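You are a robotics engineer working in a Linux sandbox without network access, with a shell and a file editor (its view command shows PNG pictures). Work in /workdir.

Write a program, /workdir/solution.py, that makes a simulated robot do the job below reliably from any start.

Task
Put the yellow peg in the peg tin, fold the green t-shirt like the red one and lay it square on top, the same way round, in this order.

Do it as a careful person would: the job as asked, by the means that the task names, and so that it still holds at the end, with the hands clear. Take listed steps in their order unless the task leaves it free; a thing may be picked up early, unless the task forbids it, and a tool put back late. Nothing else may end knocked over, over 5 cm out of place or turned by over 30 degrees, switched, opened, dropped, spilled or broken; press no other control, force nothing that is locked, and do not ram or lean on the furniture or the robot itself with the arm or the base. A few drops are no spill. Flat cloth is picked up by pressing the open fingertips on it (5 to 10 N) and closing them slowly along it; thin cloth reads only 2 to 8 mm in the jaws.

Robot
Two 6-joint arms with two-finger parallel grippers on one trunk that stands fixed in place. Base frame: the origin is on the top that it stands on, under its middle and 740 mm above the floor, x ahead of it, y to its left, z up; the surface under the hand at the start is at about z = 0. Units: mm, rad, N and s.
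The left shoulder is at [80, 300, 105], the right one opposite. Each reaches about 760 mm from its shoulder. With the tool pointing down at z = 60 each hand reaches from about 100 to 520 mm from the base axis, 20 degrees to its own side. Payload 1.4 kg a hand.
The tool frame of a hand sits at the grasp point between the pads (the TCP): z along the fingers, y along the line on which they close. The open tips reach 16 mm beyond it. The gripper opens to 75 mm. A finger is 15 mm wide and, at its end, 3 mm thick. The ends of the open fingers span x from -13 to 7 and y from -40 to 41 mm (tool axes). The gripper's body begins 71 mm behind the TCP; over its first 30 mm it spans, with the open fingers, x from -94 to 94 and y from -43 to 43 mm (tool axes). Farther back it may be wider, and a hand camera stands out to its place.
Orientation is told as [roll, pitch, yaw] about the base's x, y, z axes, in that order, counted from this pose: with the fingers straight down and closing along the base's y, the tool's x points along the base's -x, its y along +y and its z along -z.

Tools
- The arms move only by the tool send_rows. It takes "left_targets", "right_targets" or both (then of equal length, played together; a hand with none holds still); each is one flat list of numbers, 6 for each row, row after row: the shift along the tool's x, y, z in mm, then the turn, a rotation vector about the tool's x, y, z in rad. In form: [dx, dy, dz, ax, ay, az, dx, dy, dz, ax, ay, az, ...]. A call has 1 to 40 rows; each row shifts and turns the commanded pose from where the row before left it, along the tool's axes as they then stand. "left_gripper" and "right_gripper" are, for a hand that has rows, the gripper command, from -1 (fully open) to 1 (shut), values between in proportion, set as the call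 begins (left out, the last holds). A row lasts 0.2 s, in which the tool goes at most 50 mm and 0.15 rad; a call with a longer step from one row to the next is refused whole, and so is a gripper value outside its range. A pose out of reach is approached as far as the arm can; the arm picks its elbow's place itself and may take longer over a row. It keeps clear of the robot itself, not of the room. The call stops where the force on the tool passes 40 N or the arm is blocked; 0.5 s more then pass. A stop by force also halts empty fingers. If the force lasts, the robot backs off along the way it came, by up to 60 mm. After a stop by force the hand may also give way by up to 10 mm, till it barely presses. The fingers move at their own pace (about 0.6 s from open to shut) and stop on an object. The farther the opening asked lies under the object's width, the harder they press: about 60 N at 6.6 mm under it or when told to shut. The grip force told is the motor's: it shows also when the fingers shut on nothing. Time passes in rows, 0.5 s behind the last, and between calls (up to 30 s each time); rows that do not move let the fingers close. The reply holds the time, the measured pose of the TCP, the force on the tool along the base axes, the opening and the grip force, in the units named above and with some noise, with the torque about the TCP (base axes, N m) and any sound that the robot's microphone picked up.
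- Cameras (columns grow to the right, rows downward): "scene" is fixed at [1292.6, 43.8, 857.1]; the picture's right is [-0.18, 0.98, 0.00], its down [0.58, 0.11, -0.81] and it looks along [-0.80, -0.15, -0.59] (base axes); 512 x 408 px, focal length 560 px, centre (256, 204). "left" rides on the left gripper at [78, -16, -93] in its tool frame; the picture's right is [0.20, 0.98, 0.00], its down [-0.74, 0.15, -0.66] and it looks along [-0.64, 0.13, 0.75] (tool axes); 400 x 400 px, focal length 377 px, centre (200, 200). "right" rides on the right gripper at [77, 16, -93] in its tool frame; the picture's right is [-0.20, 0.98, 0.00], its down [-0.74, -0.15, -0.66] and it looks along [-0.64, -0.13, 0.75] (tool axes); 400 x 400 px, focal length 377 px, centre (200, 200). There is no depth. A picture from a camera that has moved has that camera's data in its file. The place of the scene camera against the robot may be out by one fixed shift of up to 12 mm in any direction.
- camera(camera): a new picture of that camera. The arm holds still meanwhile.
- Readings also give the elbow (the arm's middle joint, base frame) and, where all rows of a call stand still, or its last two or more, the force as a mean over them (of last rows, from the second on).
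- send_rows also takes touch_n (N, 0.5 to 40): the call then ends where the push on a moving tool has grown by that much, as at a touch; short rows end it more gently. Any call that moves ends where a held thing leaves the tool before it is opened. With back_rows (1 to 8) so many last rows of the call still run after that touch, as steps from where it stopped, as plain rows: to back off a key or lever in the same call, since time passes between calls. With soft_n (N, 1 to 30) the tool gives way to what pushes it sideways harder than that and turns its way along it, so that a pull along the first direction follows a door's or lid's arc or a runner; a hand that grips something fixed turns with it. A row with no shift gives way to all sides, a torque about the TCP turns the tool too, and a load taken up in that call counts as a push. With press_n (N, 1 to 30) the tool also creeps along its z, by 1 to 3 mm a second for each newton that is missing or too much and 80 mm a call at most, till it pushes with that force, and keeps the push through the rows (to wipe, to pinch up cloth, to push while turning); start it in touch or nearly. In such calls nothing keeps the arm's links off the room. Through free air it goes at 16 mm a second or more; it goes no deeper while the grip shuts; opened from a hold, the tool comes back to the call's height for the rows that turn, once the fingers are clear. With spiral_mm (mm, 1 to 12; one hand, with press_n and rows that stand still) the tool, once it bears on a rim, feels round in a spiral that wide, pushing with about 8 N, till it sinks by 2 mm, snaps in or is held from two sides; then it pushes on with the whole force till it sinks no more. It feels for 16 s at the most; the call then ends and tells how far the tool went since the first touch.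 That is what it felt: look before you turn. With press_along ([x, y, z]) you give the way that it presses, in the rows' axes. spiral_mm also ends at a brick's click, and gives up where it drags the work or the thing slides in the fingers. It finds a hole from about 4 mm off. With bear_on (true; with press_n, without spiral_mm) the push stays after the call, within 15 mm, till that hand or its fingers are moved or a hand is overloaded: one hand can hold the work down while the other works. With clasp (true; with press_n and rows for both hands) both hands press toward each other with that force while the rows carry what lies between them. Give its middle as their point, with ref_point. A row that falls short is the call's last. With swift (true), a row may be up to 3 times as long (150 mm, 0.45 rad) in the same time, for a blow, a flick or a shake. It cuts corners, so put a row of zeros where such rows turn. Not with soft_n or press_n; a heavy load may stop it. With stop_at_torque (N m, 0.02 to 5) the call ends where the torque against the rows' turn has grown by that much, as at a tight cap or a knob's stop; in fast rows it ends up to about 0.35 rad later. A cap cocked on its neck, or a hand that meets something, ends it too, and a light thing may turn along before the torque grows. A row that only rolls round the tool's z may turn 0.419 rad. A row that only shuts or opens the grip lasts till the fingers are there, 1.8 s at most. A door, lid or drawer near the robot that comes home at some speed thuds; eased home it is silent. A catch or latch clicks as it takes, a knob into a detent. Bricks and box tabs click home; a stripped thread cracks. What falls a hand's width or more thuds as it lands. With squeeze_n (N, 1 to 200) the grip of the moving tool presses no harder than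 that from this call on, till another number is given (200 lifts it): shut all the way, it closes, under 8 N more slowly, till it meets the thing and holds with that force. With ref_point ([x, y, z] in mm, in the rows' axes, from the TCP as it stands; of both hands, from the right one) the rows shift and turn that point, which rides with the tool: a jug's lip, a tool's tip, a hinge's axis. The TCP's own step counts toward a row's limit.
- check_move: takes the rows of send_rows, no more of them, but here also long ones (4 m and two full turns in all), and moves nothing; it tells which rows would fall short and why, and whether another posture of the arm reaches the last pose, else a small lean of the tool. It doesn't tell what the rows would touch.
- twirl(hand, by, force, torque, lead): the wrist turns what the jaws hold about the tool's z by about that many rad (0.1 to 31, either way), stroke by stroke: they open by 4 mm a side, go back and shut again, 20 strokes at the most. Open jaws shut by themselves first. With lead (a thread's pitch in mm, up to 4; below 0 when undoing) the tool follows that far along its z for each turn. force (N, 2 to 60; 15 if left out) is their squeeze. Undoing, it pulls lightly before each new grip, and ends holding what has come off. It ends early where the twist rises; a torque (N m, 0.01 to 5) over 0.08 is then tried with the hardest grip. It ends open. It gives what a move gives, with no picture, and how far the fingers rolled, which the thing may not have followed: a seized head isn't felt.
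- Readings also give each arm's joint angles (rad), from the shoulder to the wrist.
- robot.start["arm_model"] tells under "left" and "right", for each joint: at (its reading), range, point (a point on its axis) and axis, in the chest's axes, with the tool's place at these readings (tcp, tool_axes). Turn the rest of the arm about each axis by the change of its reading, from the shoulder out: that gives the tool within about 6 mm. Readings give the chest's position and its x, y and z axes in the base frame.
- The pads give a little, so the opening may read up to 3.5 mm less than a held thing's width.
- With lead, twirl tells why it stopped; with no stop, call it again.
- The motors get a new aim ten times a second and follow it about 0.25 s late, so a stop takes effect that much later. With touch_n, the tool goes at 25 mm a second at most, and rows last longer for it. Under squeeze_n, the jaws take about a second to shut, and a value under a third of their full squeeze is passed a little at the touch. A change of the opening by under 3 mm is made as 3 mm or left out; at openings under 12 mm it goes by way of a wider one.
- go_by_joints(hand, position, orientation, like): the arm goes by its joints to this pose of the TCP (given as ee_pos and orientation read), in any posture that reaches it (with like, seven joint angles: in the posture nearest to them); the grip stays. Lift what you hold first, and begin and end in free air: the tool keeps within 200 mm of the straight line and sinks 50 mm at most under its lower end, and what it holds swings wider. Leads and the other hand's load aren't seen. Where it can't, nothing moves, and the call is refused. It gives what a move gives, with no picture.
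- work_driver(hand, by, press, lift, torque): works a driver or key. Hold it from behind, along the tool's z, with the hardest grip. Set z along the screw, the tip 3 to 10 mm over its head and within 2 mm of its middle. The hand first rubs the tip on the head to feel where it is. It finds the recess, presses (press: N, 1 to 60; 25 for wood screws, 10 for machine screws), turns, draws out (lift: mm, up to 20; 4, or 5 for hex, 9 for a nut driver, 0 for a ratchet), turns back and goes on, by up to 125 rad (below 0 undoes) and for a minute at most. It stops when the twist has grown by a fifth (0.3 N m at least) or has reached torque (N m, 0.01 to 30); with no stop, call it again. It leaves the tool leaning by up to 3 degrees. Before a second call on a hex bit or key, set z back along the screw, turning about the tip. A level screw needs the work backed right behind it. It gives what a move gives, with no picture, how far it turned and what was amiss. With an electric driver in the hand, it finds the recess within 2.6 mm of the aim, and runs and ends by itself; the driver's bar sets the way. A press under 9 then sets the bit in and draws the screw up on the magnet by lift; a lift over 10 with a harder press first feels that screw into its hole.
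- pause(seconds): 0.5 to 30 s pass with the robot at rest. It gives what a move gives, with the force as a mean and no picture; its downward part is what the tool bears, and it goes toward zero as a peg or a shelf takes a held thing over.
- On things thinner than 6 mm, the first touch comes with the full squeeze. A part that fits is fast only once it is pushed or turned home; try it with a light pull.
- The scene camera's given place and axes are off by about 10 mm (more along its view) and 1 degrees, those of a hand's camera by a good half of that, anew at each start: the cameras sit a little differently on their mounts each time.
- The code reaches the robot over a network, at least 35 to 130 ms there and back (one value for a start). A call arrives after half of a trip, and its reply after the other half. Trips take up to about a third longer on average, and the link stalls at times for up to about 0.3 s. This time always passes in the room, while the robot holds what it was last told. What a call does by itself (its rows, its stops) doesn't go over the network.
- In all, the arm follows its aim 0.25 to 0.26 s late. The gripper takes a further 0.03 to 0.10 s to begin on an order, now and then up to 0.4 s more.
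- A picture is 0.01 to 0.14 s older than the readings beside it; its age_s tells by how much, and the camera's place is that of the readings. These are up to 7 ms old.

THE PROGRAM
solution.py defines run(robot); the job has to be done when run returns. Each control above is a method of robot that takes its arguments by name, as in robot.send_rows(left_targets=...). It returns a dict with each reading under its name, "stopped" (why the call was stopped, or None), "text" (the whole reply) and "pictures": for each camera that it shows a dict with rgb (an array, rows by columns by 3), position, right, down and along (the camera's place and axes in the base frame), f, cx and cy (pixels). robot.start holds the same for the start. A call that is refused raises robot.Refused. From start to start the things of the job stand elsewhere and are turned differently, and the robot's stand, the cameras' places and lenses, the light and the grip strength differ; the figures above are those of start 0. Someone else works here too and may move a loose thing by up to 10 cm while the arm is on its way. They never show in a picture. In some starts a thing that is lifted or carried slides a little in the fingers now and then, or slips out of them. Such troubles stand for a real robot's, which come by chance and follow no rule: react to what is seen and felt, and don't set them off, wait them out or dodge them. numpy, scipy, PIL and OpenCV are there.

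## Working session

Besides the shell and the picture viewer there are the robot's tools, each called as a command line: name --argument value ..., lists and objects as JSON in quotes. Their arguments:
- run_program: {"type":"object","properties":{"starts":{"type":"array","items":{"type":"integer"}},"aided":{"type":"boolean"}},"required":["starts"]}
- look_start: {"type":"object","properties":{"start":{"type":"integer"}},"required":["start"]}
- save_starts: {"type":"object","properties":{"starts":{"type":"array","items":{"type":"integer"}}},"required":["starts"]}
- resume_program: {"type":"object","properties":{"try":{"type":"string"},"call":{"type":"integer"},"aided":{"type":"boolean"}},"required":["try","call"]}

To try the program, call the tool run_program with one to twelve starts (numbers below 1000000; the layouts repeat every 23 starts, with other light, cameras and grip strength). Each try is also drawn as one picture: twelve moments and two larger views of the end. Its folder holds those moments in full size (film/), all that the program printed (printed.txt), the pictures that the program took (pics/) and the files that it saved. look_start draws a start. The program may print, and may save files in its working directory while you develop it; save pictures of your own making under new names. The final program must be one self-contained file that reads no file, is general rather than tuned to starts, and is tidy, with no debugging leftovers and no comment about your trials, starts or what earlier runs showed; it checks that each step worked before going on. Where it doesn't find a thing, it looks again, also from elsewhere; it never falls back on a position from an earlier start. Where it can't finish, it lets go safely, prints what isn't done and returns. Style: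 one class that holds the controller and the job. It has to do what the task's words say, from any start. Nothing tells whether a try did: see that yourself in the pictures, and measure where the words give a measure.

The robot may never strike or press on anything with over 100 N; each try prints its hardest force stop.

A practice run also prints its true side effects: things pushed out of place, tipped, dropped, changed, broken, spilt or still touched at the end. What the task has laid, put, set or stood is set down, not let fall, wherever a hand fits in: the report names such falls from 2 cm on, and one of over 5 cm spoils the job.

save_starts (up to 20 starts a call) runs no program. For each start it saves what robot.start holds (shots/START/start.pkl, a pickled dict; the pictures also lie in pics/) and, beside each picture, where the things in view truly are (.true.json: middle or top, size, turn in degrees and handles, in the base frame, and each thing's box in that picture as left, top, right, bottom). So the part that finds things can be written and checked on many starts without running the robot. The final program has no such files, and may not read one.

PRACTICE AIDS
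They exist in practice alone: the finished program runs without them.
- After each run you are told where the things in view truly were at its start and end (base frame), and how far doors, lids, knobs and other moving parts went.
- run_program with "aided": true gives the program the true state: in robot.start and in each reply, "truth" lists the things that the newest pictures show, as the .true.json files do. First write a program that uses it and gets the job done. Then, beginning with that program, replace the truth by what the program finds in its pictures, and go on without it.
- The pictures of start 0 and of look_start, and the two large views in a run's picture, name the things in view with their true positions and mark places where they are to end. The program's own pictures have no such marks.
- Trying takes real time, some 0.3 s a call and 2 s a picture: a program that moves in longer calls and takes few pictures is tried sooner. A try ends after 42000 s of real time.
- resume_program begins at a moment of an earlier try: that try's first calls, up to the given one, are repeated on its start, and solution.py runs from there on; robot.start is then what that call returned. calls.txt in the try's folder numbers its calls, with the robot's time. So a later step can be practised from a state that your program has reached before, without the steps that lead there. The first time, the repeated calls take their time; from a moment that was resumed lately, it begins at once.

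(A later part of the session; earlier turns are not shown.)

run_program --starts '[718,719,720,721,722,723,724,725,726,727,728,729]'

```text
start 718: the program ran to its end; ended at 354 s after 144 calls; force stops 0; side effects: none; picture: runs/062_start718/film.png
truly, at the start (base frame, mm): yellow peg middle [425.0, -208.0, 8.0], turned -144.0 degrees; camp tin top [286.0, -239.0, 4.0], turned 84.0 degrees; green t-shirt middle [366.0, 131.0, 2.0], its own corners (two of the hem, then the upper outer ends) [[599.0, 295.0, 2.0], [596.0, -38.0, 2.0], [249.0, -120.0, 3.0], [254.0, 385.0, 3.0]], the middle of its top edge [163.0, 133.0, 2.0], 100% lying open; dolly peg middle [287.0, -277.0, 12.0], turned 174.0 degrees; peg tin middle [286.0, -239.0, 18.0], turned 84.0 degrees; dolly peg middle [277.0, -257.0, 12.0], turned -6.0 degrees
truly, at the end (base frame, mm): yellow peg middle [291.0, -215.0, 12.0], turned 174.0 degrees; camp tin top [286.0, -239.0, 4.0], turned 84.0 degrees; green t-shirt middle [387.0, 579.0, 53.0], its own corners (two of the hem, then the upper outer ends) [[303.0, 512.0, 49.0], [282.0, 587.0, 48.0], [381.0, 524.0, 57.0], [342.0, 617.0, 52.0]], the middle of its top edge [284.0, 571.0, 49.0], 27% lying open; lamp battery middle [270.0, -520.0, 141.0], turned 94.0 degrees; kitchen scale middle [120.0, -580.0, 129.0], turned 180.0 degrees; battery charger middle [440.0, -580.0, 150.0], turned -90.0 degrees; dolly peg middle [287.0, -277.0, 12.0], turned 174.0 degrees; dolly peg middle [277.0, -257.0, 12.0], turned -6.0 degrees; peg tin middle [286.0, -239.0, 18.0], turned 84.0 degrees; folded red t-shirt middle [375.0, 580.0, 31.0], turned 103.0 degrees
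The peg is in the tin and the green shirt lies folded on the red one.

start 719: the program ran to its end; ended at 341 s after 139 calls; force stops 0; side effects: none; picture: runs/062_start719/film.png
truly, at the start (base frame, mm): yellow peg middle [498.0, -290.0, 8.0], turned -80.0 degrees; camp tin top [359.0, -364.0, 4.0], turned 106.0 degrees; green t-shirt middle [461.0, 17.0, 2.0], its own corners (two of the hem, then the upper outer ends) [[690.0, 187.0, 2.0], [695.0, -146.0, 2.0], [350.0, -237.0, 3.0], [342.0, 267.0, 3.0]], the middle of its top edge [258.0, 14.0, 2.0], 100% lying open; peg tin middle [359.0, -364.0, 18.0], turned 106.0 degrees; dolly peg middle [358.0, -384.0, 12.0], turned 16.0 degrees; dolly peg middle [375.0, -399.0, 12.0], turned -164.0 degrees; folded red t-shirt middle [366.0, 442.0, 31.0], turned 70.0 degrees; folded blue t-shirt middle [371.0, 447.0, 10.0], turned 68.0 degrees
truly, at the end (base frame, mm): yellow peg middle [356.0, -345.0, 12.0], turned 18.0 degrees; camp tin top [359.0, -364.0, 4.0], turned 106.0 degrees; green t-shirt middle [369.0, 427.0, 53.0], its own corners (two of the hem, then the upper outer ends) [[255.0, 413.0, 52.0], [282.0, 489.0, 48.0], [348.0, 440.0, 51.0], [355.0, 481.0, 51.0]], the middle of its top edge [270.0, 456.0, 49.0], 27% lying open; folded red t-shirt middle [365.0, 442.0, 31.0], turned 70.0 degrees; dolly peg middle [358.0, -384.0, 12.0], turned 16.0 degrees; peg tin middle [359.0, -364.0, 18.0], turned 106.0 degrees; dolly peg middle [375.0, -399.0, 12.0], turned -164.0 degrees; folded blue t-shirt middle [371.0, 447.0, 10.0], turned 68.0 degrees
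The peg is in the tin and the green shirt lies folded on the red one.

start 720: the program ran to its end; ended at 398 s after 161 calls; force stops 0; side effects: none; picture: runs/062_start720/film.png
truly, at the start (base frame, mm): yellow peg middle [523.0, -215.0, 8.0], turned -65.0 degrees; camp tin top [326.0, -161.0, 4.0], turned 94.0 degrees; green t-shirt middle [348.0, 156.0, 2.0], its own corners (two of the hem, then the upper outer ends) [[585.0, 315.0, 2.0], [574.0, -18.0, 2.0], [225.0, -92.0, 3.0], [241.0, 412.0, 3.0]], the middle of its top edge [145.0, 163.0, 2.0], 100% lying open; dolly peg middle [334.0, -198.0, 12.0], turned -176.0 degrees; dolly peg middle [321.0, -180.0, 12.0], turned 4.0 degrees; peg tin middle [326.0, -161.0, 18.0], turned 94.0 degrees; folded red t-shirt middle [422.0, 504.0, 31.0], turned 102.0 degrees; folded blue t-shirt middle [419.0, 506.0, 10.0], turned 100.0 degrees; kitchen scale middle [70.0, -580.0, 129.0], turned 180.0 degrees
truly, at the end (base frame, mm): yellow peg middle [328.0, -136.0, 12.0], turned 5.0 degrees; camp tin top [326.0, -161.0, 4.0], turned 94.0 degrees; green t-shirt middle [423.0, 497.0, 53.0], its own corners (two of the hem, then the upper outer ends) [[322.0, 436.0, 50.0], [313.0, 512.0, 59.0], [411.0, 497.0, 51.0], [393.0, 522.0, 51.0]], the middle of its top edge [324.0, 494.0, 48.0], 27% lying open; lamp battery middle [220.0, -520.0, 141.0], turned 94.0 degrees; battery charger middle [390.0, -580.0, 150.0], turned -90.0 degrees; kitchen scale tare button middle [15.0, -494.0, 139.0], slid to -0.0 (shut 0.0, open 2.0); kitchen scale middle [70.0, -580.0, 129.0], turned 180.0 degrees; folded red t-shirt middle [421.0, 504.0, 31.0], turned 102.0 degrees; dolly peg middle [334.0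, -198.0, 12.0], turned -176.0 degrees; dolly peg middle [321.0, -180.0, 12.0], turned 4.0 degrees; peg tin middle [326.0, -161.0, 18.0], turned 94.0 degrees
truly, parts that move: kitchen scale tare button slides from 0 (shut) to 2 (open) mm: -0 at the start, -0 to -0 on the way, -0 at the end
The peg is in the tin and the green shirt lies folded on the red one.

start 721: the program ran to its end; ended at 381 s after 147 calls; force stops 0; side effects: none; picture: runs/062_start721/film.png
truly, at the start (base frame, mm): yellow peg middle [462.0, -295.0, 8.0], turned -125.0 degrees; camp tin top [391.0, -140.0, 4.0], turned 93.0 degrees; green t-shirt middle [386.0, 155.0, 2.0], its own corners (two of the hem, then the upper outer ends) [[612.0, 329.0, 2.0], [623.0, -4.0, 2.0], [279.0, -101.0, 3.0], [263.0, 403.0, 3.0]], the middle of its top edge [183.0, 148.0, 2.0], 100% lying open; dolly peg middle [398.0, -177.0, 12.0], turned -177.0 degrees; dolly peg middle [385.0, -159.0, 12.0], turned 3.0 degrees; peg tin middle [391.0, -140.0, 18.0], turned 93.0 degrees; folded red t-shirt middle [495.0, 546.0, 31.0], turned 92.0 degrees; folded blue t-shirt middle [495.0, 554.0, 10.0], turned 89.0 degrees; kitchen scale tare button middle [65.0, -494.0, 139.0], slid to -0.0 (shut 0.0, open 2.0); kitchen scale middle [120.0, -580.0, 129.0], turned 180.0 degrees
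truly, at the end (base frame, mm): yellow peg middle [390.0, -114.0, 12.0], turned -177.0 degrees; camp tin top [391.0, -140.0, 4.0], turned 93.0 degrees; green t-shirt middle [502.0, 537.0, 54.0], its own corners (two of the hem, then the upper outer ends) [[400.0, 500.0, 55.0], [404.0, 564.0, 43.0], [493.0, 502.0, 52.0], [476.0, 571.0, 60.0]], the middle of its top edge [400.0, 529.0, 56.0], 25% lying open; lamp battery middle [270.0, -520.0, 141.0], turned 94.0 degrees; lamp battery middle [270.0, -600.0, 141.0], turned 97.0 degrees; kitchen scale tare button middle [65.0, -494.0, 139.0], slid to -0.0 (shut 0.0, open 2.0); kitchen scale middle [120.0, -580.0, 129.0], turned 180.0 degrees; battery charger middle [440.0, -580.0, 150.0], turned -90.0 degrees; folded red t-shirt middle [494.0, 546.0, 31.0], turned 92.0 degrees; dolly peg middle [398.0, -177.0, 12.0], turned -177.0 degrees; dolly peg middle [385.0, -159.0, 12.0], turned 3.0 degrees; folded blue t-shirt middle [495.0, 554.0, 10.0], turned 89.0 degrees; peg tin middle [391.0, -140.0, 18.0], turned 93.0 degrees
truly, parts that move: kitchen scale tare button slides from 0 (shut) to 2 (open) mm: -0 at the start, -0 to -0 on the way, -0 at the end
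The peg is in the tin and the green shirt lies folded on the red one.

start 722: the program ran to its end; ended at 367 s after 152 calls; force stops 0; side effects: none; picture: runs/062_start722/film.png
truly, at the start (base frame, mm): yellow peg middle [523.0, -134.0, 8.0], turned 166.0 degrees; camp tin top [307.0, -227.0, 4.0], turned 50.0 degrees; green t-shirt middle [329.0, 140.0, 2.0], its own corners (two of the hem, then the upper outer ends) [[568.0, 295.0, 2.0], [552.0, -37.0, 2.0], [202.0, -106.0, 3.0], [227.0, 398.0, 3.0]], the middle of its top edge [126.0, 150.0, 2.0], 100% lying open; dolly peg middle [287.0, -260.0, 12.0], turned 140.0 degrees; peg tin middle [307.0, -227.0, 18.0], turned 50.0 degrees; dolly peg middle [290.0, -237.0, 12.0], turned -40.0 degrees; lamp battery middle [220.0, -520.0, 141.0], turned 94.0 degrees; kitchen scale tare button middle [15.0, -494.0, 139.0], slid to -0.0 (shut 0.0, open 2.0); kitchen scale middle [70.0, -580.0, 129.0], turned 180.0 degrees
truly, at the end (base frame, mm): yellow peg middle [326.0, -209.0, 12.0], turned 138.0 degrees; camp tin top [307.0, -227.0, 4.0], turned 50.0 degrees; green t-shirt middle [218.0, 553.0, 54.0], its own corners (two of the hem, then the upper outer ends) [[133.0, 473.0, 57.0], [105.0, 583.0, 43.0], [205.0, 559.0, 55.0], [186.0, 576.0, 47.0]], the middle of its top edge [120.0, 521.0, 48.0], 27% lying open; lamp battery middle [220.0, -520.0, 141.0], turned 94.0 degrees; lamp battery middle [220.0, -600.0, 141.0], turned 97.0 degrees; battery charger middle [390.0, -580.0, 150.0], turned -90.0 degrees; kitchen scale tare button middle [15.0, -494.0, 139.0], slid to -0.0 (shut 0.0, open 2.0); kitchen scale middle [70.0, -580.0, 129.0], turned 180.0 degrees; folded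 red t-shirt middle [225.0, 561.0, 31.0], turned 107.0 degrees; dolly peg middle [287.0, -260.0, 12.0], turned 140.0 degrees; dolly peg middle [290.0, -237.0, 12.0], turned -40.0 degrees; peg tin middle [307.0, -227.0, 18.0], turned 50.0 degrees
truly, parts that move: kitchen scale tare button slides from 0 (shut) to 2 (open) mm: -0 at the start, -0 to -0 on the way, -0 at the end
The peg is in the tin and the green shirt lies folded on the red one.

start 723: the program ran to its end; ended at 356 s after 145 calls; force stops 0; side effects: none; picture: runs/062_start723/film.png
truly, at the start (base frame, mm): yellow peg middle [453.0, -163.0, 8.0], turned 39.0 degrees; camp tin top [302.0, -185.0, 4.0], turned 91.0 degrees; green t-shirt middle [355.0, 143.0, 2.0], its own corners (two of the hem, then the upper outer ends) [[579.0, 319.0, 2.0], [593.0, -14.0, 2.0], [251.0, -114.0, 3.0], [230.0, 390.0, 3.0]], the middle of its top edge [152.0, 134.0, 2.0], 100% lying open; dolly peg middle [308.0, -222.0, 12.0], turned -179.0 degrees; dolly peg middle [295.0, -204.0, 12.0], turned 1.0 degrees; peg tin middle [302.0, -185.0, 18.0], turned 91.0 degrees; folded blue t-shirt middle [478.0, 576.0, 10.0], turned 101.0 degrees; kitchen scale middle [120.0, -580.0, 129.0], turned 180.0 degrees
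truly, at the end (base frame, mm): yellow peg middle [308.0, -164.0, 12.0], turned -2.0 degrees; camp tin top [302.0, -185.0, 4.0], turned 91.0 degrees; green t-shirt middle [488.0, 566.0, 53.0], its own corners (two of the hem, then the upper outer ends) [[393.0, 507.0, 57.0], [380.0, 572.0, 50.0], [464.0, 533.0, 53.0], [457.0, 609.0, 51.0]], the middle of its top edge [389.0, 543.0, 57.0], 27% lying open; lamp battery middle [270.0, -520.0, 141.0], turned 94.0 degrees; kitchen scale tare button middle [65.0, -494.0, 139.0], slid to -0.0 (shut 0.0, open 2.0); kitchen scale middle [120.0, -580.0, 129.0], turned 180.0 degrees; battery charger middle [440.0, -580.0, 150.0], turned -90.0 degrees; dolly peg middle [308.0, -222.0, 12.0], turned -179.0 degrees; dolly peg middle [295.0, -204.0, 12.0], turned 1.0 degrees; peg tin middle [302.0, -185.0, 18.0], turned 91.0 degrees; folded red t-shirt middle [480.0, 574.0, 31.0], turned 104.0 degrees; folded blue t-shirt middle [478.0, 576.0, 10.0], turned 101.0 degrees
truly, parts that move: kitchen scale tare button slides from 0 (shut) to 2 (open) mm: -0 at the start, -0 to -0 on the way, -0 at the end
The peg is in the tin and the green shirt lies folded on the red one.

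start 724: the program ran to its end; ended at 356 s after 145 calls; force stops 0; side effects: none; picture: runs/062_start724/film.png
truly, at the start (base frame, mm): yellow peg middle [503.0, -252.0, 8.0], turned 91.0 degrees; camp tin top [385.0, -307.0, 4.0], turned 68.0 degrees; green t-shirt middle [345.0, 21.0, 2.0], its own corners (two of the hem, then the upper outer ends) [[566.0, 201.0, 2.0], [586.0, -131.0, 2.0], [246.0, -238.0, 3.0], [214.0, 265.0, 3.0]], the middle of its top edge [143.0, 8.0, 2.0], 100% lying open; peg tin middle [385.0, -307.0, 18.0], turned 68.0 degrees; dolly peg middle [371.0, -322.0, 12.0], turned -22.0 degrees; dolly peg middle [375.0, -344.0, 12.0], turned 158.0 degrees; folded red t-shirt middle [362.0, 424.0, 31.0], turned 81.0 degrees; folded blue t-shirt middle [365.0, 438.0, 10.0], turned 79.0 degrees; lamp battery middle [220.0, -670.0, 141.0], turned 94.0 degrees; battery charger middle [390.0, -730.0, 150.0], turned -90.0 degrees
truly, at the end (base frame, mm): yellow peg middle [392.0, -284.0, 12.0], turned -22.0 degrees; camp tin top [385.0, -307.0, 4.0], turned 68.0 degrees; green t-shirt middle [352.0, 424.0, 54.0], its own corners (two of the hem, then the upper outer ends) [[241.0, 421.0, 53.0], [289.0, 494.0, 43.0], [321.0, 378.0, 55.0], [325.0, 466.0, 52.0]], the middle of its top edge [252.0, 438.0, 56.0], 26% lying open; folded red t-shirt middle [362.0, 424.0, 31.0], turned 81.0 degrees; folded blue t-shirt middle [365.0, 438.0, 10.0], turned 79.0 degrees; lamp battery middle [220.0, -670.0, 141.0], turned 94.0 degrees; dolly peg middle [375.0, -344.0, 12.0], turned 158.0 degrees; dolly peg middle [371.0, -322.0, 12.0], turned -22.0 degrees; peg tin middle [385.0, -307.0, 18.0], turned 68.0 degrees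; lamp battery middle [220.0, -750.0, 141.0], turned 97.0 degrees; battery charger middle [390.0, -730.0, 150.0], turned -90.0 degrees; kitchen scale middle [70.0, -730.0, 129.0], turned 180.0 degrees
The peg is in the tin and the green shirt lies folded on the red one.

start 725: the program ran to its end; ended at 369 s after 155 calls; force stops 0; side effects: none; picture: runs/062_start725/film.png
truly, at the start (base frame, mm): yellow peg middle [511.0, -317.0, 8.0], turned 84.0 degrees; camp tin top [351.0, -311.0, 4.0], turned 124.0 degrees; green t-shirt middle [345.0, 55.0, 2.0], its own corners (two of the hem, then the upper outer ends) [[566.0, 235.0, 2.0], [586.0, -97.0, 2.0], [246.0, -204.0, 3.0], [215.0, 299.0, 3.0]], the middle of its top edge [142.0, 42.0, 2.0], 100% lying open; dolly peg middle [376.0, -340.0, 12.0], turned -146.0 degrees; peg tin middle [351.0, -311.0, 18.0], turned 124.0 degrees; dolly peg middle [356.0, -331.0, 12.0], turned 34.0 degrees; folded red t-shirt middle [362.0, 487.0, 31.0], turned 71.0 degrees; folded blue t-shirt middle [367.0, 493.0, 10.0], turned 69.0 degrees
truly, at the end (base frame, mm): yellow peg middle [343.0, -295.0, 12.0], turned 35.0 degrees; camp tin top [351.0, -311.0, 4.0], turned 124.0 degrees; green t-shirt middle [375.0, 477.0, 54.0], its own corners (two of the hem, then the upper outer ends) [[247.0, 466.0, 49.0], [291.0, 558.0, 57.0], [338.0, 444.0, 54.0], [387.0, 513.0, 50.0]], the middle of its top edge [282.0, 495.0, 54.0], 28% lying open; dolly peg middle [356.0, -331.0, 12.0], turned 34.0 degrees; folded red t-shirt middle [362.0, 487.0, 31.0], turned 71.0 degrees; peg tin middle [351.0, -311.0, 18.0], turned 124.0 degrees; dolly peg middle [376.0, -340.0, 12.0], turned -146.0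 degrees; folded blue t-shirt middle [367.0, 493.0, 10.0], turned 69.0 degrees
The peg is in the tin and the green shirt lies folded on the red one.

start 726: the program ran to its end; ended at 358 s after 146 calls; force stops 0; side effects: none; picture: runs/062_start726/film.png
truly, at the start (base frame, mm): yellow peg middle [542.0, -146.0, 8.0], turned 111.0 degrees; camp tin top [308.0, -237.0, 4.0], turned 71.0 degrees; green t-shirt middle [331.0, 171.0, 2.0], its own corners (two of the hem, then the upper outer ends) [[559.0, 342.0, 2.0], [566.0, 9.0, 2.0], [221.0, -84.0, 3.0], [211.0, 421.0, 3.0]], the middle of its top edge [128.0, 167.0, 2.0], 100% lying open; dolly peg middle [301.0, -274.0, 12.0], turned 161.0 degrees; peg tin middle [308.0, -237.0, 18.0], turned 71.0 degrees; dolly peg middle [296.0, -253.0, 12.0], turned -19.0 degrees; folded red t-shirt middle [388.0, 554.0, 31.0], turned 79.0 degrees; folded blue t-shirt middle [391.0, 565.0, 10.0], turned 76.0 degrees; kitchen scale tare button middle [15.0, -494.0, 139.0], slid to -0.0 (shut 0.0, open 2.0); kitchen scale middle [70.0, -580.0, 129.0], turned 180.0 degrees
truly, at the end (base frame, mm): yellow peg middle [319.0, -217.0, 12.0], turned 162.0 degrees; camp tin top [308.0, -237.0, 4.0], turned 71.0 degrees; green t-shirt middle [401.0, 548.0, 54.0], its own corners (two of the hem, then the upper outer ends) [[300.0, 513.0, 49.0], [313.0, 608.0, 44.0], [385.0, 518.0, 52.0], [386.0, 615.0, 53.0]], the middle of its top edge [295.0, 562.0, 44.0], 26% lying open; lamp battery middle [220.0, -520.0, 141.0], turned 94.0 degrees; battery charger middle [390.0, -580.0, 150.0], turned -90.0 degrees; kitchen scale tare button middle [15.0, -494.0, 139.0], slid to -0.0 (shut 0.0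, open 2.0); kitchen scale middle [70.0, -580.0, 129.0], turned 180.0 degrees; dolly peg middle [301.0, -274.0, 12.0], turned 161.0 degrees; dolly peg middle [296.0, -253.0, 12.0], turned -19.0 degrees; folded red t-shirt middle [388.0, 554.0, 31.0], turned 79.0 degrees; peg tin middle [308.0, -237.0, 18.0], turned 71.0 degrees; folded blue t-shirt middle [391.0, 565.0, 10.0], turned 76.0 degrees
truly, parts that move: kitchen scale tare button slides from 0 (shut) to 2 (open) mm: -0 at the start, -0 to -0 on the way, -0 at the end
The peg is in the tin and the green shirt lies folded on the red one.

start 727: the program ran to its end; ended at 362 s after 143 calls; force stops 0; side effects: none; picture: runs/062_start727/film.png
truly, at the start (base frame, mm): yellow peg middle [489.0, -406.0, 8.0], turned -56.0 degrees; camp tin top [478.0, -224.0, 4.0], turned 78.0 degrees; green t-shirt middle [434.0, 46.0, 2.0], its own corners (two of the hem, then the upper outer ends) [[677.0, 196.0, 2.0], [653.0, -137.0, 2.0], [301.0, -197.0, 3.0], [338.0, 307.0, 3.0]], the middle of its top edge [232.0, 61.0, 2.0], 100% lying open; dolly peg middle [467.0, -242.0, 12.0], turned -12.0 degrees; dolly peg middle [475.0, -263.0, 12.0], turned 168.0 degrees; peg tin middle [478.0, -224.0, 18.0], turned 78.0 degrees; folded red t-shirt middle [431.0, 445.0, 31.0], turned 115.0 degrees; folded blue t-shirt middle [429.0, 455.0, 10.0], turned 113.0 degrees; lamp battery middle [320.0, -620.0, 141.0], turned 94.0 degrees; battery charger middle [490.0, -680.0, 150.0], turned -90.0 degrees; lamp battery middle [320.0, -700.0, 141.0], turned 97.0 degrees; kitchen scale middle [170.0, -680.0, 129.0], turned 180.0 degrees
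truly, at the end (base frame, mm): yellow peg middle [476.0, -204.0, 12.0], turned -13.0 degrees; camp tin top [478.0, -224.0, 4.0], turned 78.0 degrees; green t-shirt middle [441.0, 452.0, 54.0], its own corners (two of the hem, then the upper outer ends) [[361.0, 378.0, 52.0], [339.0, 458.0, 48.0], [439.0, 395.0, 55.0], [399.0, 465.0, 57.0]], the middle of its top edge [347.0, 411.0, 50.0], 27% lying open; lamp battery middle [320.0, -620.0, 141.0], turned 94.0 degrees; folded red t-shirt middle [431.0, 445.0, 31.0], turned 115.0 degrees; kitchen scale middle [170.0, -680.0, 129.0], turned 180.0 degrees; lamp battery middle [320.0, -700.0, 141.0], turned 97.0 degrees; folded blue t-shirt middle [429.0, 455.0, 10.0], turned 113.0 degrees; dolly peg middle [467.0, -242.0, 12.0], turned -12.0 degrees; dolly peg middle [475.0, -263.0, 12.0], turned 168.0 degrees; battery charger middle [490.0, -680.0, 150.0], turned -90.0 degrees; peg tin middle [478.0, -224.0, 18.0], turned 78.0 degrees
The peg is in the tin and the green shirt lies folded on the red one.

start 728: the program ran to its end; ended at 415 s after 169 calls; force stops 0; side effects: none; picture: runs/062_start728/film.png
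truly, at the start (base frame, mm): yellow peg middle [482.0, -188.0, 8.0], turned 67.0 degrees; camp tin top [347.0, -225.0, 4.0], turned 119.0 degrees; green t-shirt middle [326.0, 146.0, 2.0], its own corners (two of the hem, then the upper outer ends) [[567.0, 299.0, 2.0], [547.0, -34.0, 2.0], [197.0, -99.0, 3.0], [226.0, 405.0, 3.0]], the middle of its top edge [123.0, 158.0, 2.0], 100% lying open; dolly peg middle [370.0, -256.0, 12.0], turned -151.0 degrees; dolly peg middle [350.0, -245.0, 12.0], turned 29.0 degrees; peg tin middle [347.0, -225.0, 18.0], turned 119.0 degrees; battery charger middle [390.0, -580.0, 150.0], turned -90.0 degrees; lamp battery middle [220.0, -520.0, 141.0], turned 94.0 degrees; folded red t-shirt middle [231.0, 582.0, 31.0], turned 101.0 degrees; lamp battery middle [220.0, -600.0, 141.0], turned 97.0 degrees; folded blue t-shirt middle [229.0, 584.0, 10.0], turned 98.0 degrees; kitchen scale middle [70.0, -580.0, 129.0], turned 180.0 degrees
truly, at the end (base frame, mm): yellow peg middle [340.0, -202.0, 12.0], turned 31.0 degrees; camp tin top [347.0, -225.0, 4.0], turned 119.0 degrees; green t-shirt middle [227.0, 567.0, 54.0], its own corners (two of the hem, then the upper outer ends) [[126.0, 500.0, 46.0], [129.0, 589.0, 46.0], [207.0, 573.0, 51.0], [201.0, 603.0, 51.0]], the middle of its top edge [126.0, 559.0, 47.0], 27% lying open; lamp battery middle [220.0, -520.0, 141.0], turned 94.0 degrees; lamp battery middle [220.0, -600.0, 141.0], turned 97.0 degrees; battery charger middle [390.0, -580.0, 150.0], turned -90.0 degrees; kitchen scale middle [70.0, -580.0, 129.0], turned 180.0 degrees; folded red t-shirt middle [231.0, 582.0, 31.0], turned 101.0 degrees; dolly peg middle [350.0, -245.0, 12.0], turned 29.0 degrees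; dolly peg middle [370.0, -256.0, 12.0], turned -151.0 degrees; peg tin middle [347.0, -225.0, 18.0], turned 119.0 degrees; folded blue t-shirt middle [229.0, 584.0, 10.0], turned 98.0 degrees
The peg is in the tin and the green shirt lies folded on the red one.

start 729: the program ran to its end; ended at 374 s after 154 calls; force stops 0; side effects: none; picture: runs/062_start729/film.png
truly, at the start (base frame, mm): yellow peg middle [473.0, -204.0, 8.0], turned -53.0 degrees; camp tin top [317.0, -258.0, 4.0], turned 102.0 degrees; green t-shirt middle [346.0, 147.0, 2.0], its own corners (two of the hem, then the upper outer ends) [[578.0, 313.0, 2.0], [577.0, -20.0, 2.0], [230.0, -105.0, 3.0], [232.0, 400.0, 3.0]], the middle of its top edge [143.0, 148.0, 2.0], 100% lying open; dolly peg middle [330.0, -294.0, 12.0], turned -168.0 degrees; dolly peg middle [315.0, -278.0, 12.0], turned 12.0 degrees; peg tin middle [317.0, -258.0, 18.0], turned 102.0 degrees
truly, at the end (base frame, mm): yellow peg middle [316.0, -240.0, 12.0], turned 12.0 degrees; camp tin top [317.0, -258.0, 4.0], turned 102.0 degrees; green t-shirt middle [456.0, 535.0, 54.0], its own corners (two of the hem, then the upper outer ends) [[391.0, 443.0, 49.0], [360.0, 544.0, 47.0], [432.0, 525.0, 55.0], [409.0, 558.0, 62.0]], the middle of its top edge [357.0, 492.0, 43.0], 27% lying open; lamp battery middle [270.0, -570.0, 141.0], turned 94.0 degrees; kitchen scale tare button middle [65.0, -544.0, 139.0], slid to -0.0 (shut 0.0, open 2.0); dolly peg middle [330.0, -294.0, 12.0], turned -168.0 degrees; kitchen scale middle [120.0, -630.0, 129.0], turned 180.0 degrees; dolly peg middle [315.0, -278.0, 12.0], turned 12.0 degrees; peg tin middle [317.0, -258.0, 18.0], turned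 102.0 degrees; folded red t-shirt middle [452.0, 531.0, 31.0], turned 118.0 degrees; folded blue t-shirt middle [450.0, 543.0, 10.0], turned 115.0 degrees
truly, parts that move: kitchen scale tare button slides from 0 (shut) to 2 (open) mm: -0 at the start, -0 to -0 on the way, -0 at the end
The peg is in the tin and the green shirt lies folded on the red one.
```

```bash
cd /workdir && cat dev/ends2.py | head -60; ls runs/062_start718 runs/062_start718/film; python3 dev/ends2.py runs/062_start718 runs/062_start719 runs/062_start720 runs/062_start721 runs/062_start722 runs/062_start723; cp view/t.png view/e1.png; python3 dev/ends2.py runs/062_start724 runs/062_start725 runs/062_start726 runs/062_start727 runs/062_start728 runs/062_start729; cp view/t.png view/e2.png; for i in $(seq 718 729); do echo "== $i"; cat runs/062_start$i/printed.txt; done
```

```text
import sys,glob,cv2,numpy as np
sys.path.insert(0,'/workdir/dev')
from rl import *
ims=[]
for d in sys.argv[1:]:
    F=sorted(glob.glob(d+'/pics/*_left.png')); j=pic(F[-1])
    e=dict(p=j['position'],R=np.array([j['right'],j['down'],j['along']]).T,f=j['f'],file=F[-1])
    g=J.colours(j['rgb'].astype('f4'))['green']; n,l,st,c=cv2.connectedComponentsWithStats(g.astype('u1')); k=1+st[1:,4].argmax()
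    ys,xs=np.nonzero(l==k); r=np.c_[(np.c_[xs,ys]-199.5)/j['f'],np.ones(len(xs))]@e['R'].T; P=e['p'][:2]+r[:,:2]*(55-e['p'][2])/r[:,2:]
    (cx,cy),(w,h),a=cv2.minAreaRect(P.astype('f4')); a=J.wrap(a,90)
    im=ortho(e,np.array([cx,cy,a]),55,(135,130),2)
    for t in range(-120,121,15): cv2.line(im,(0,270-2*t),(6,270-2*t),(255,255,255),1); cv2.line(im,(260-2*t,539),(260-2*t,533),(255,255,255),1)
    ims.append(label(im,d[-3:]+' %.0f x %.0f'%(max(w,h),min(w,h))))
tile(ims,3)
runs/062_start718:
calls.txt
film
film.png
pics
printed.txt
solution.py

runs/062_start718/film:
00_0s.png
01_27s.png
02_50s.png
03_75s.png
04_94s.png
05_118s.png
06_145s.png
07_178s.png
08_217s.png
09_261s.png
10_315s.png
11_354s.png
== 718
The peg is in the tin and the green shirt lies folded on the red one.
== 719
The peg is in the tin and the green shirt lies folded on the red one.
== 720
The peg is in the tin and the green shirt lies folded on the red one.
== 721
The peg is in the tin and the green shirt lies folded on the red one.
== 722
The peg is in the tin and the green shirt lies folded on the red one.
== 723
The peg is in the tin and the green shirt lies folded on the red one.
== 724
The peg is in the tin and the green shirt lies folded on the red one.
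== 725
The peg is in the tin and the green shirt lies folded on the red one.
== 726
The peg is in the tin and the green shirt lies folded on the red one.
== 727
The peg is in the tin and the green shirt lies folded on the red one.
== 728
The peg is in the tin and the green shirt lies folded on the red one.
== 729
The peg is in the tin and the green shirt lies folded on the red one.
```

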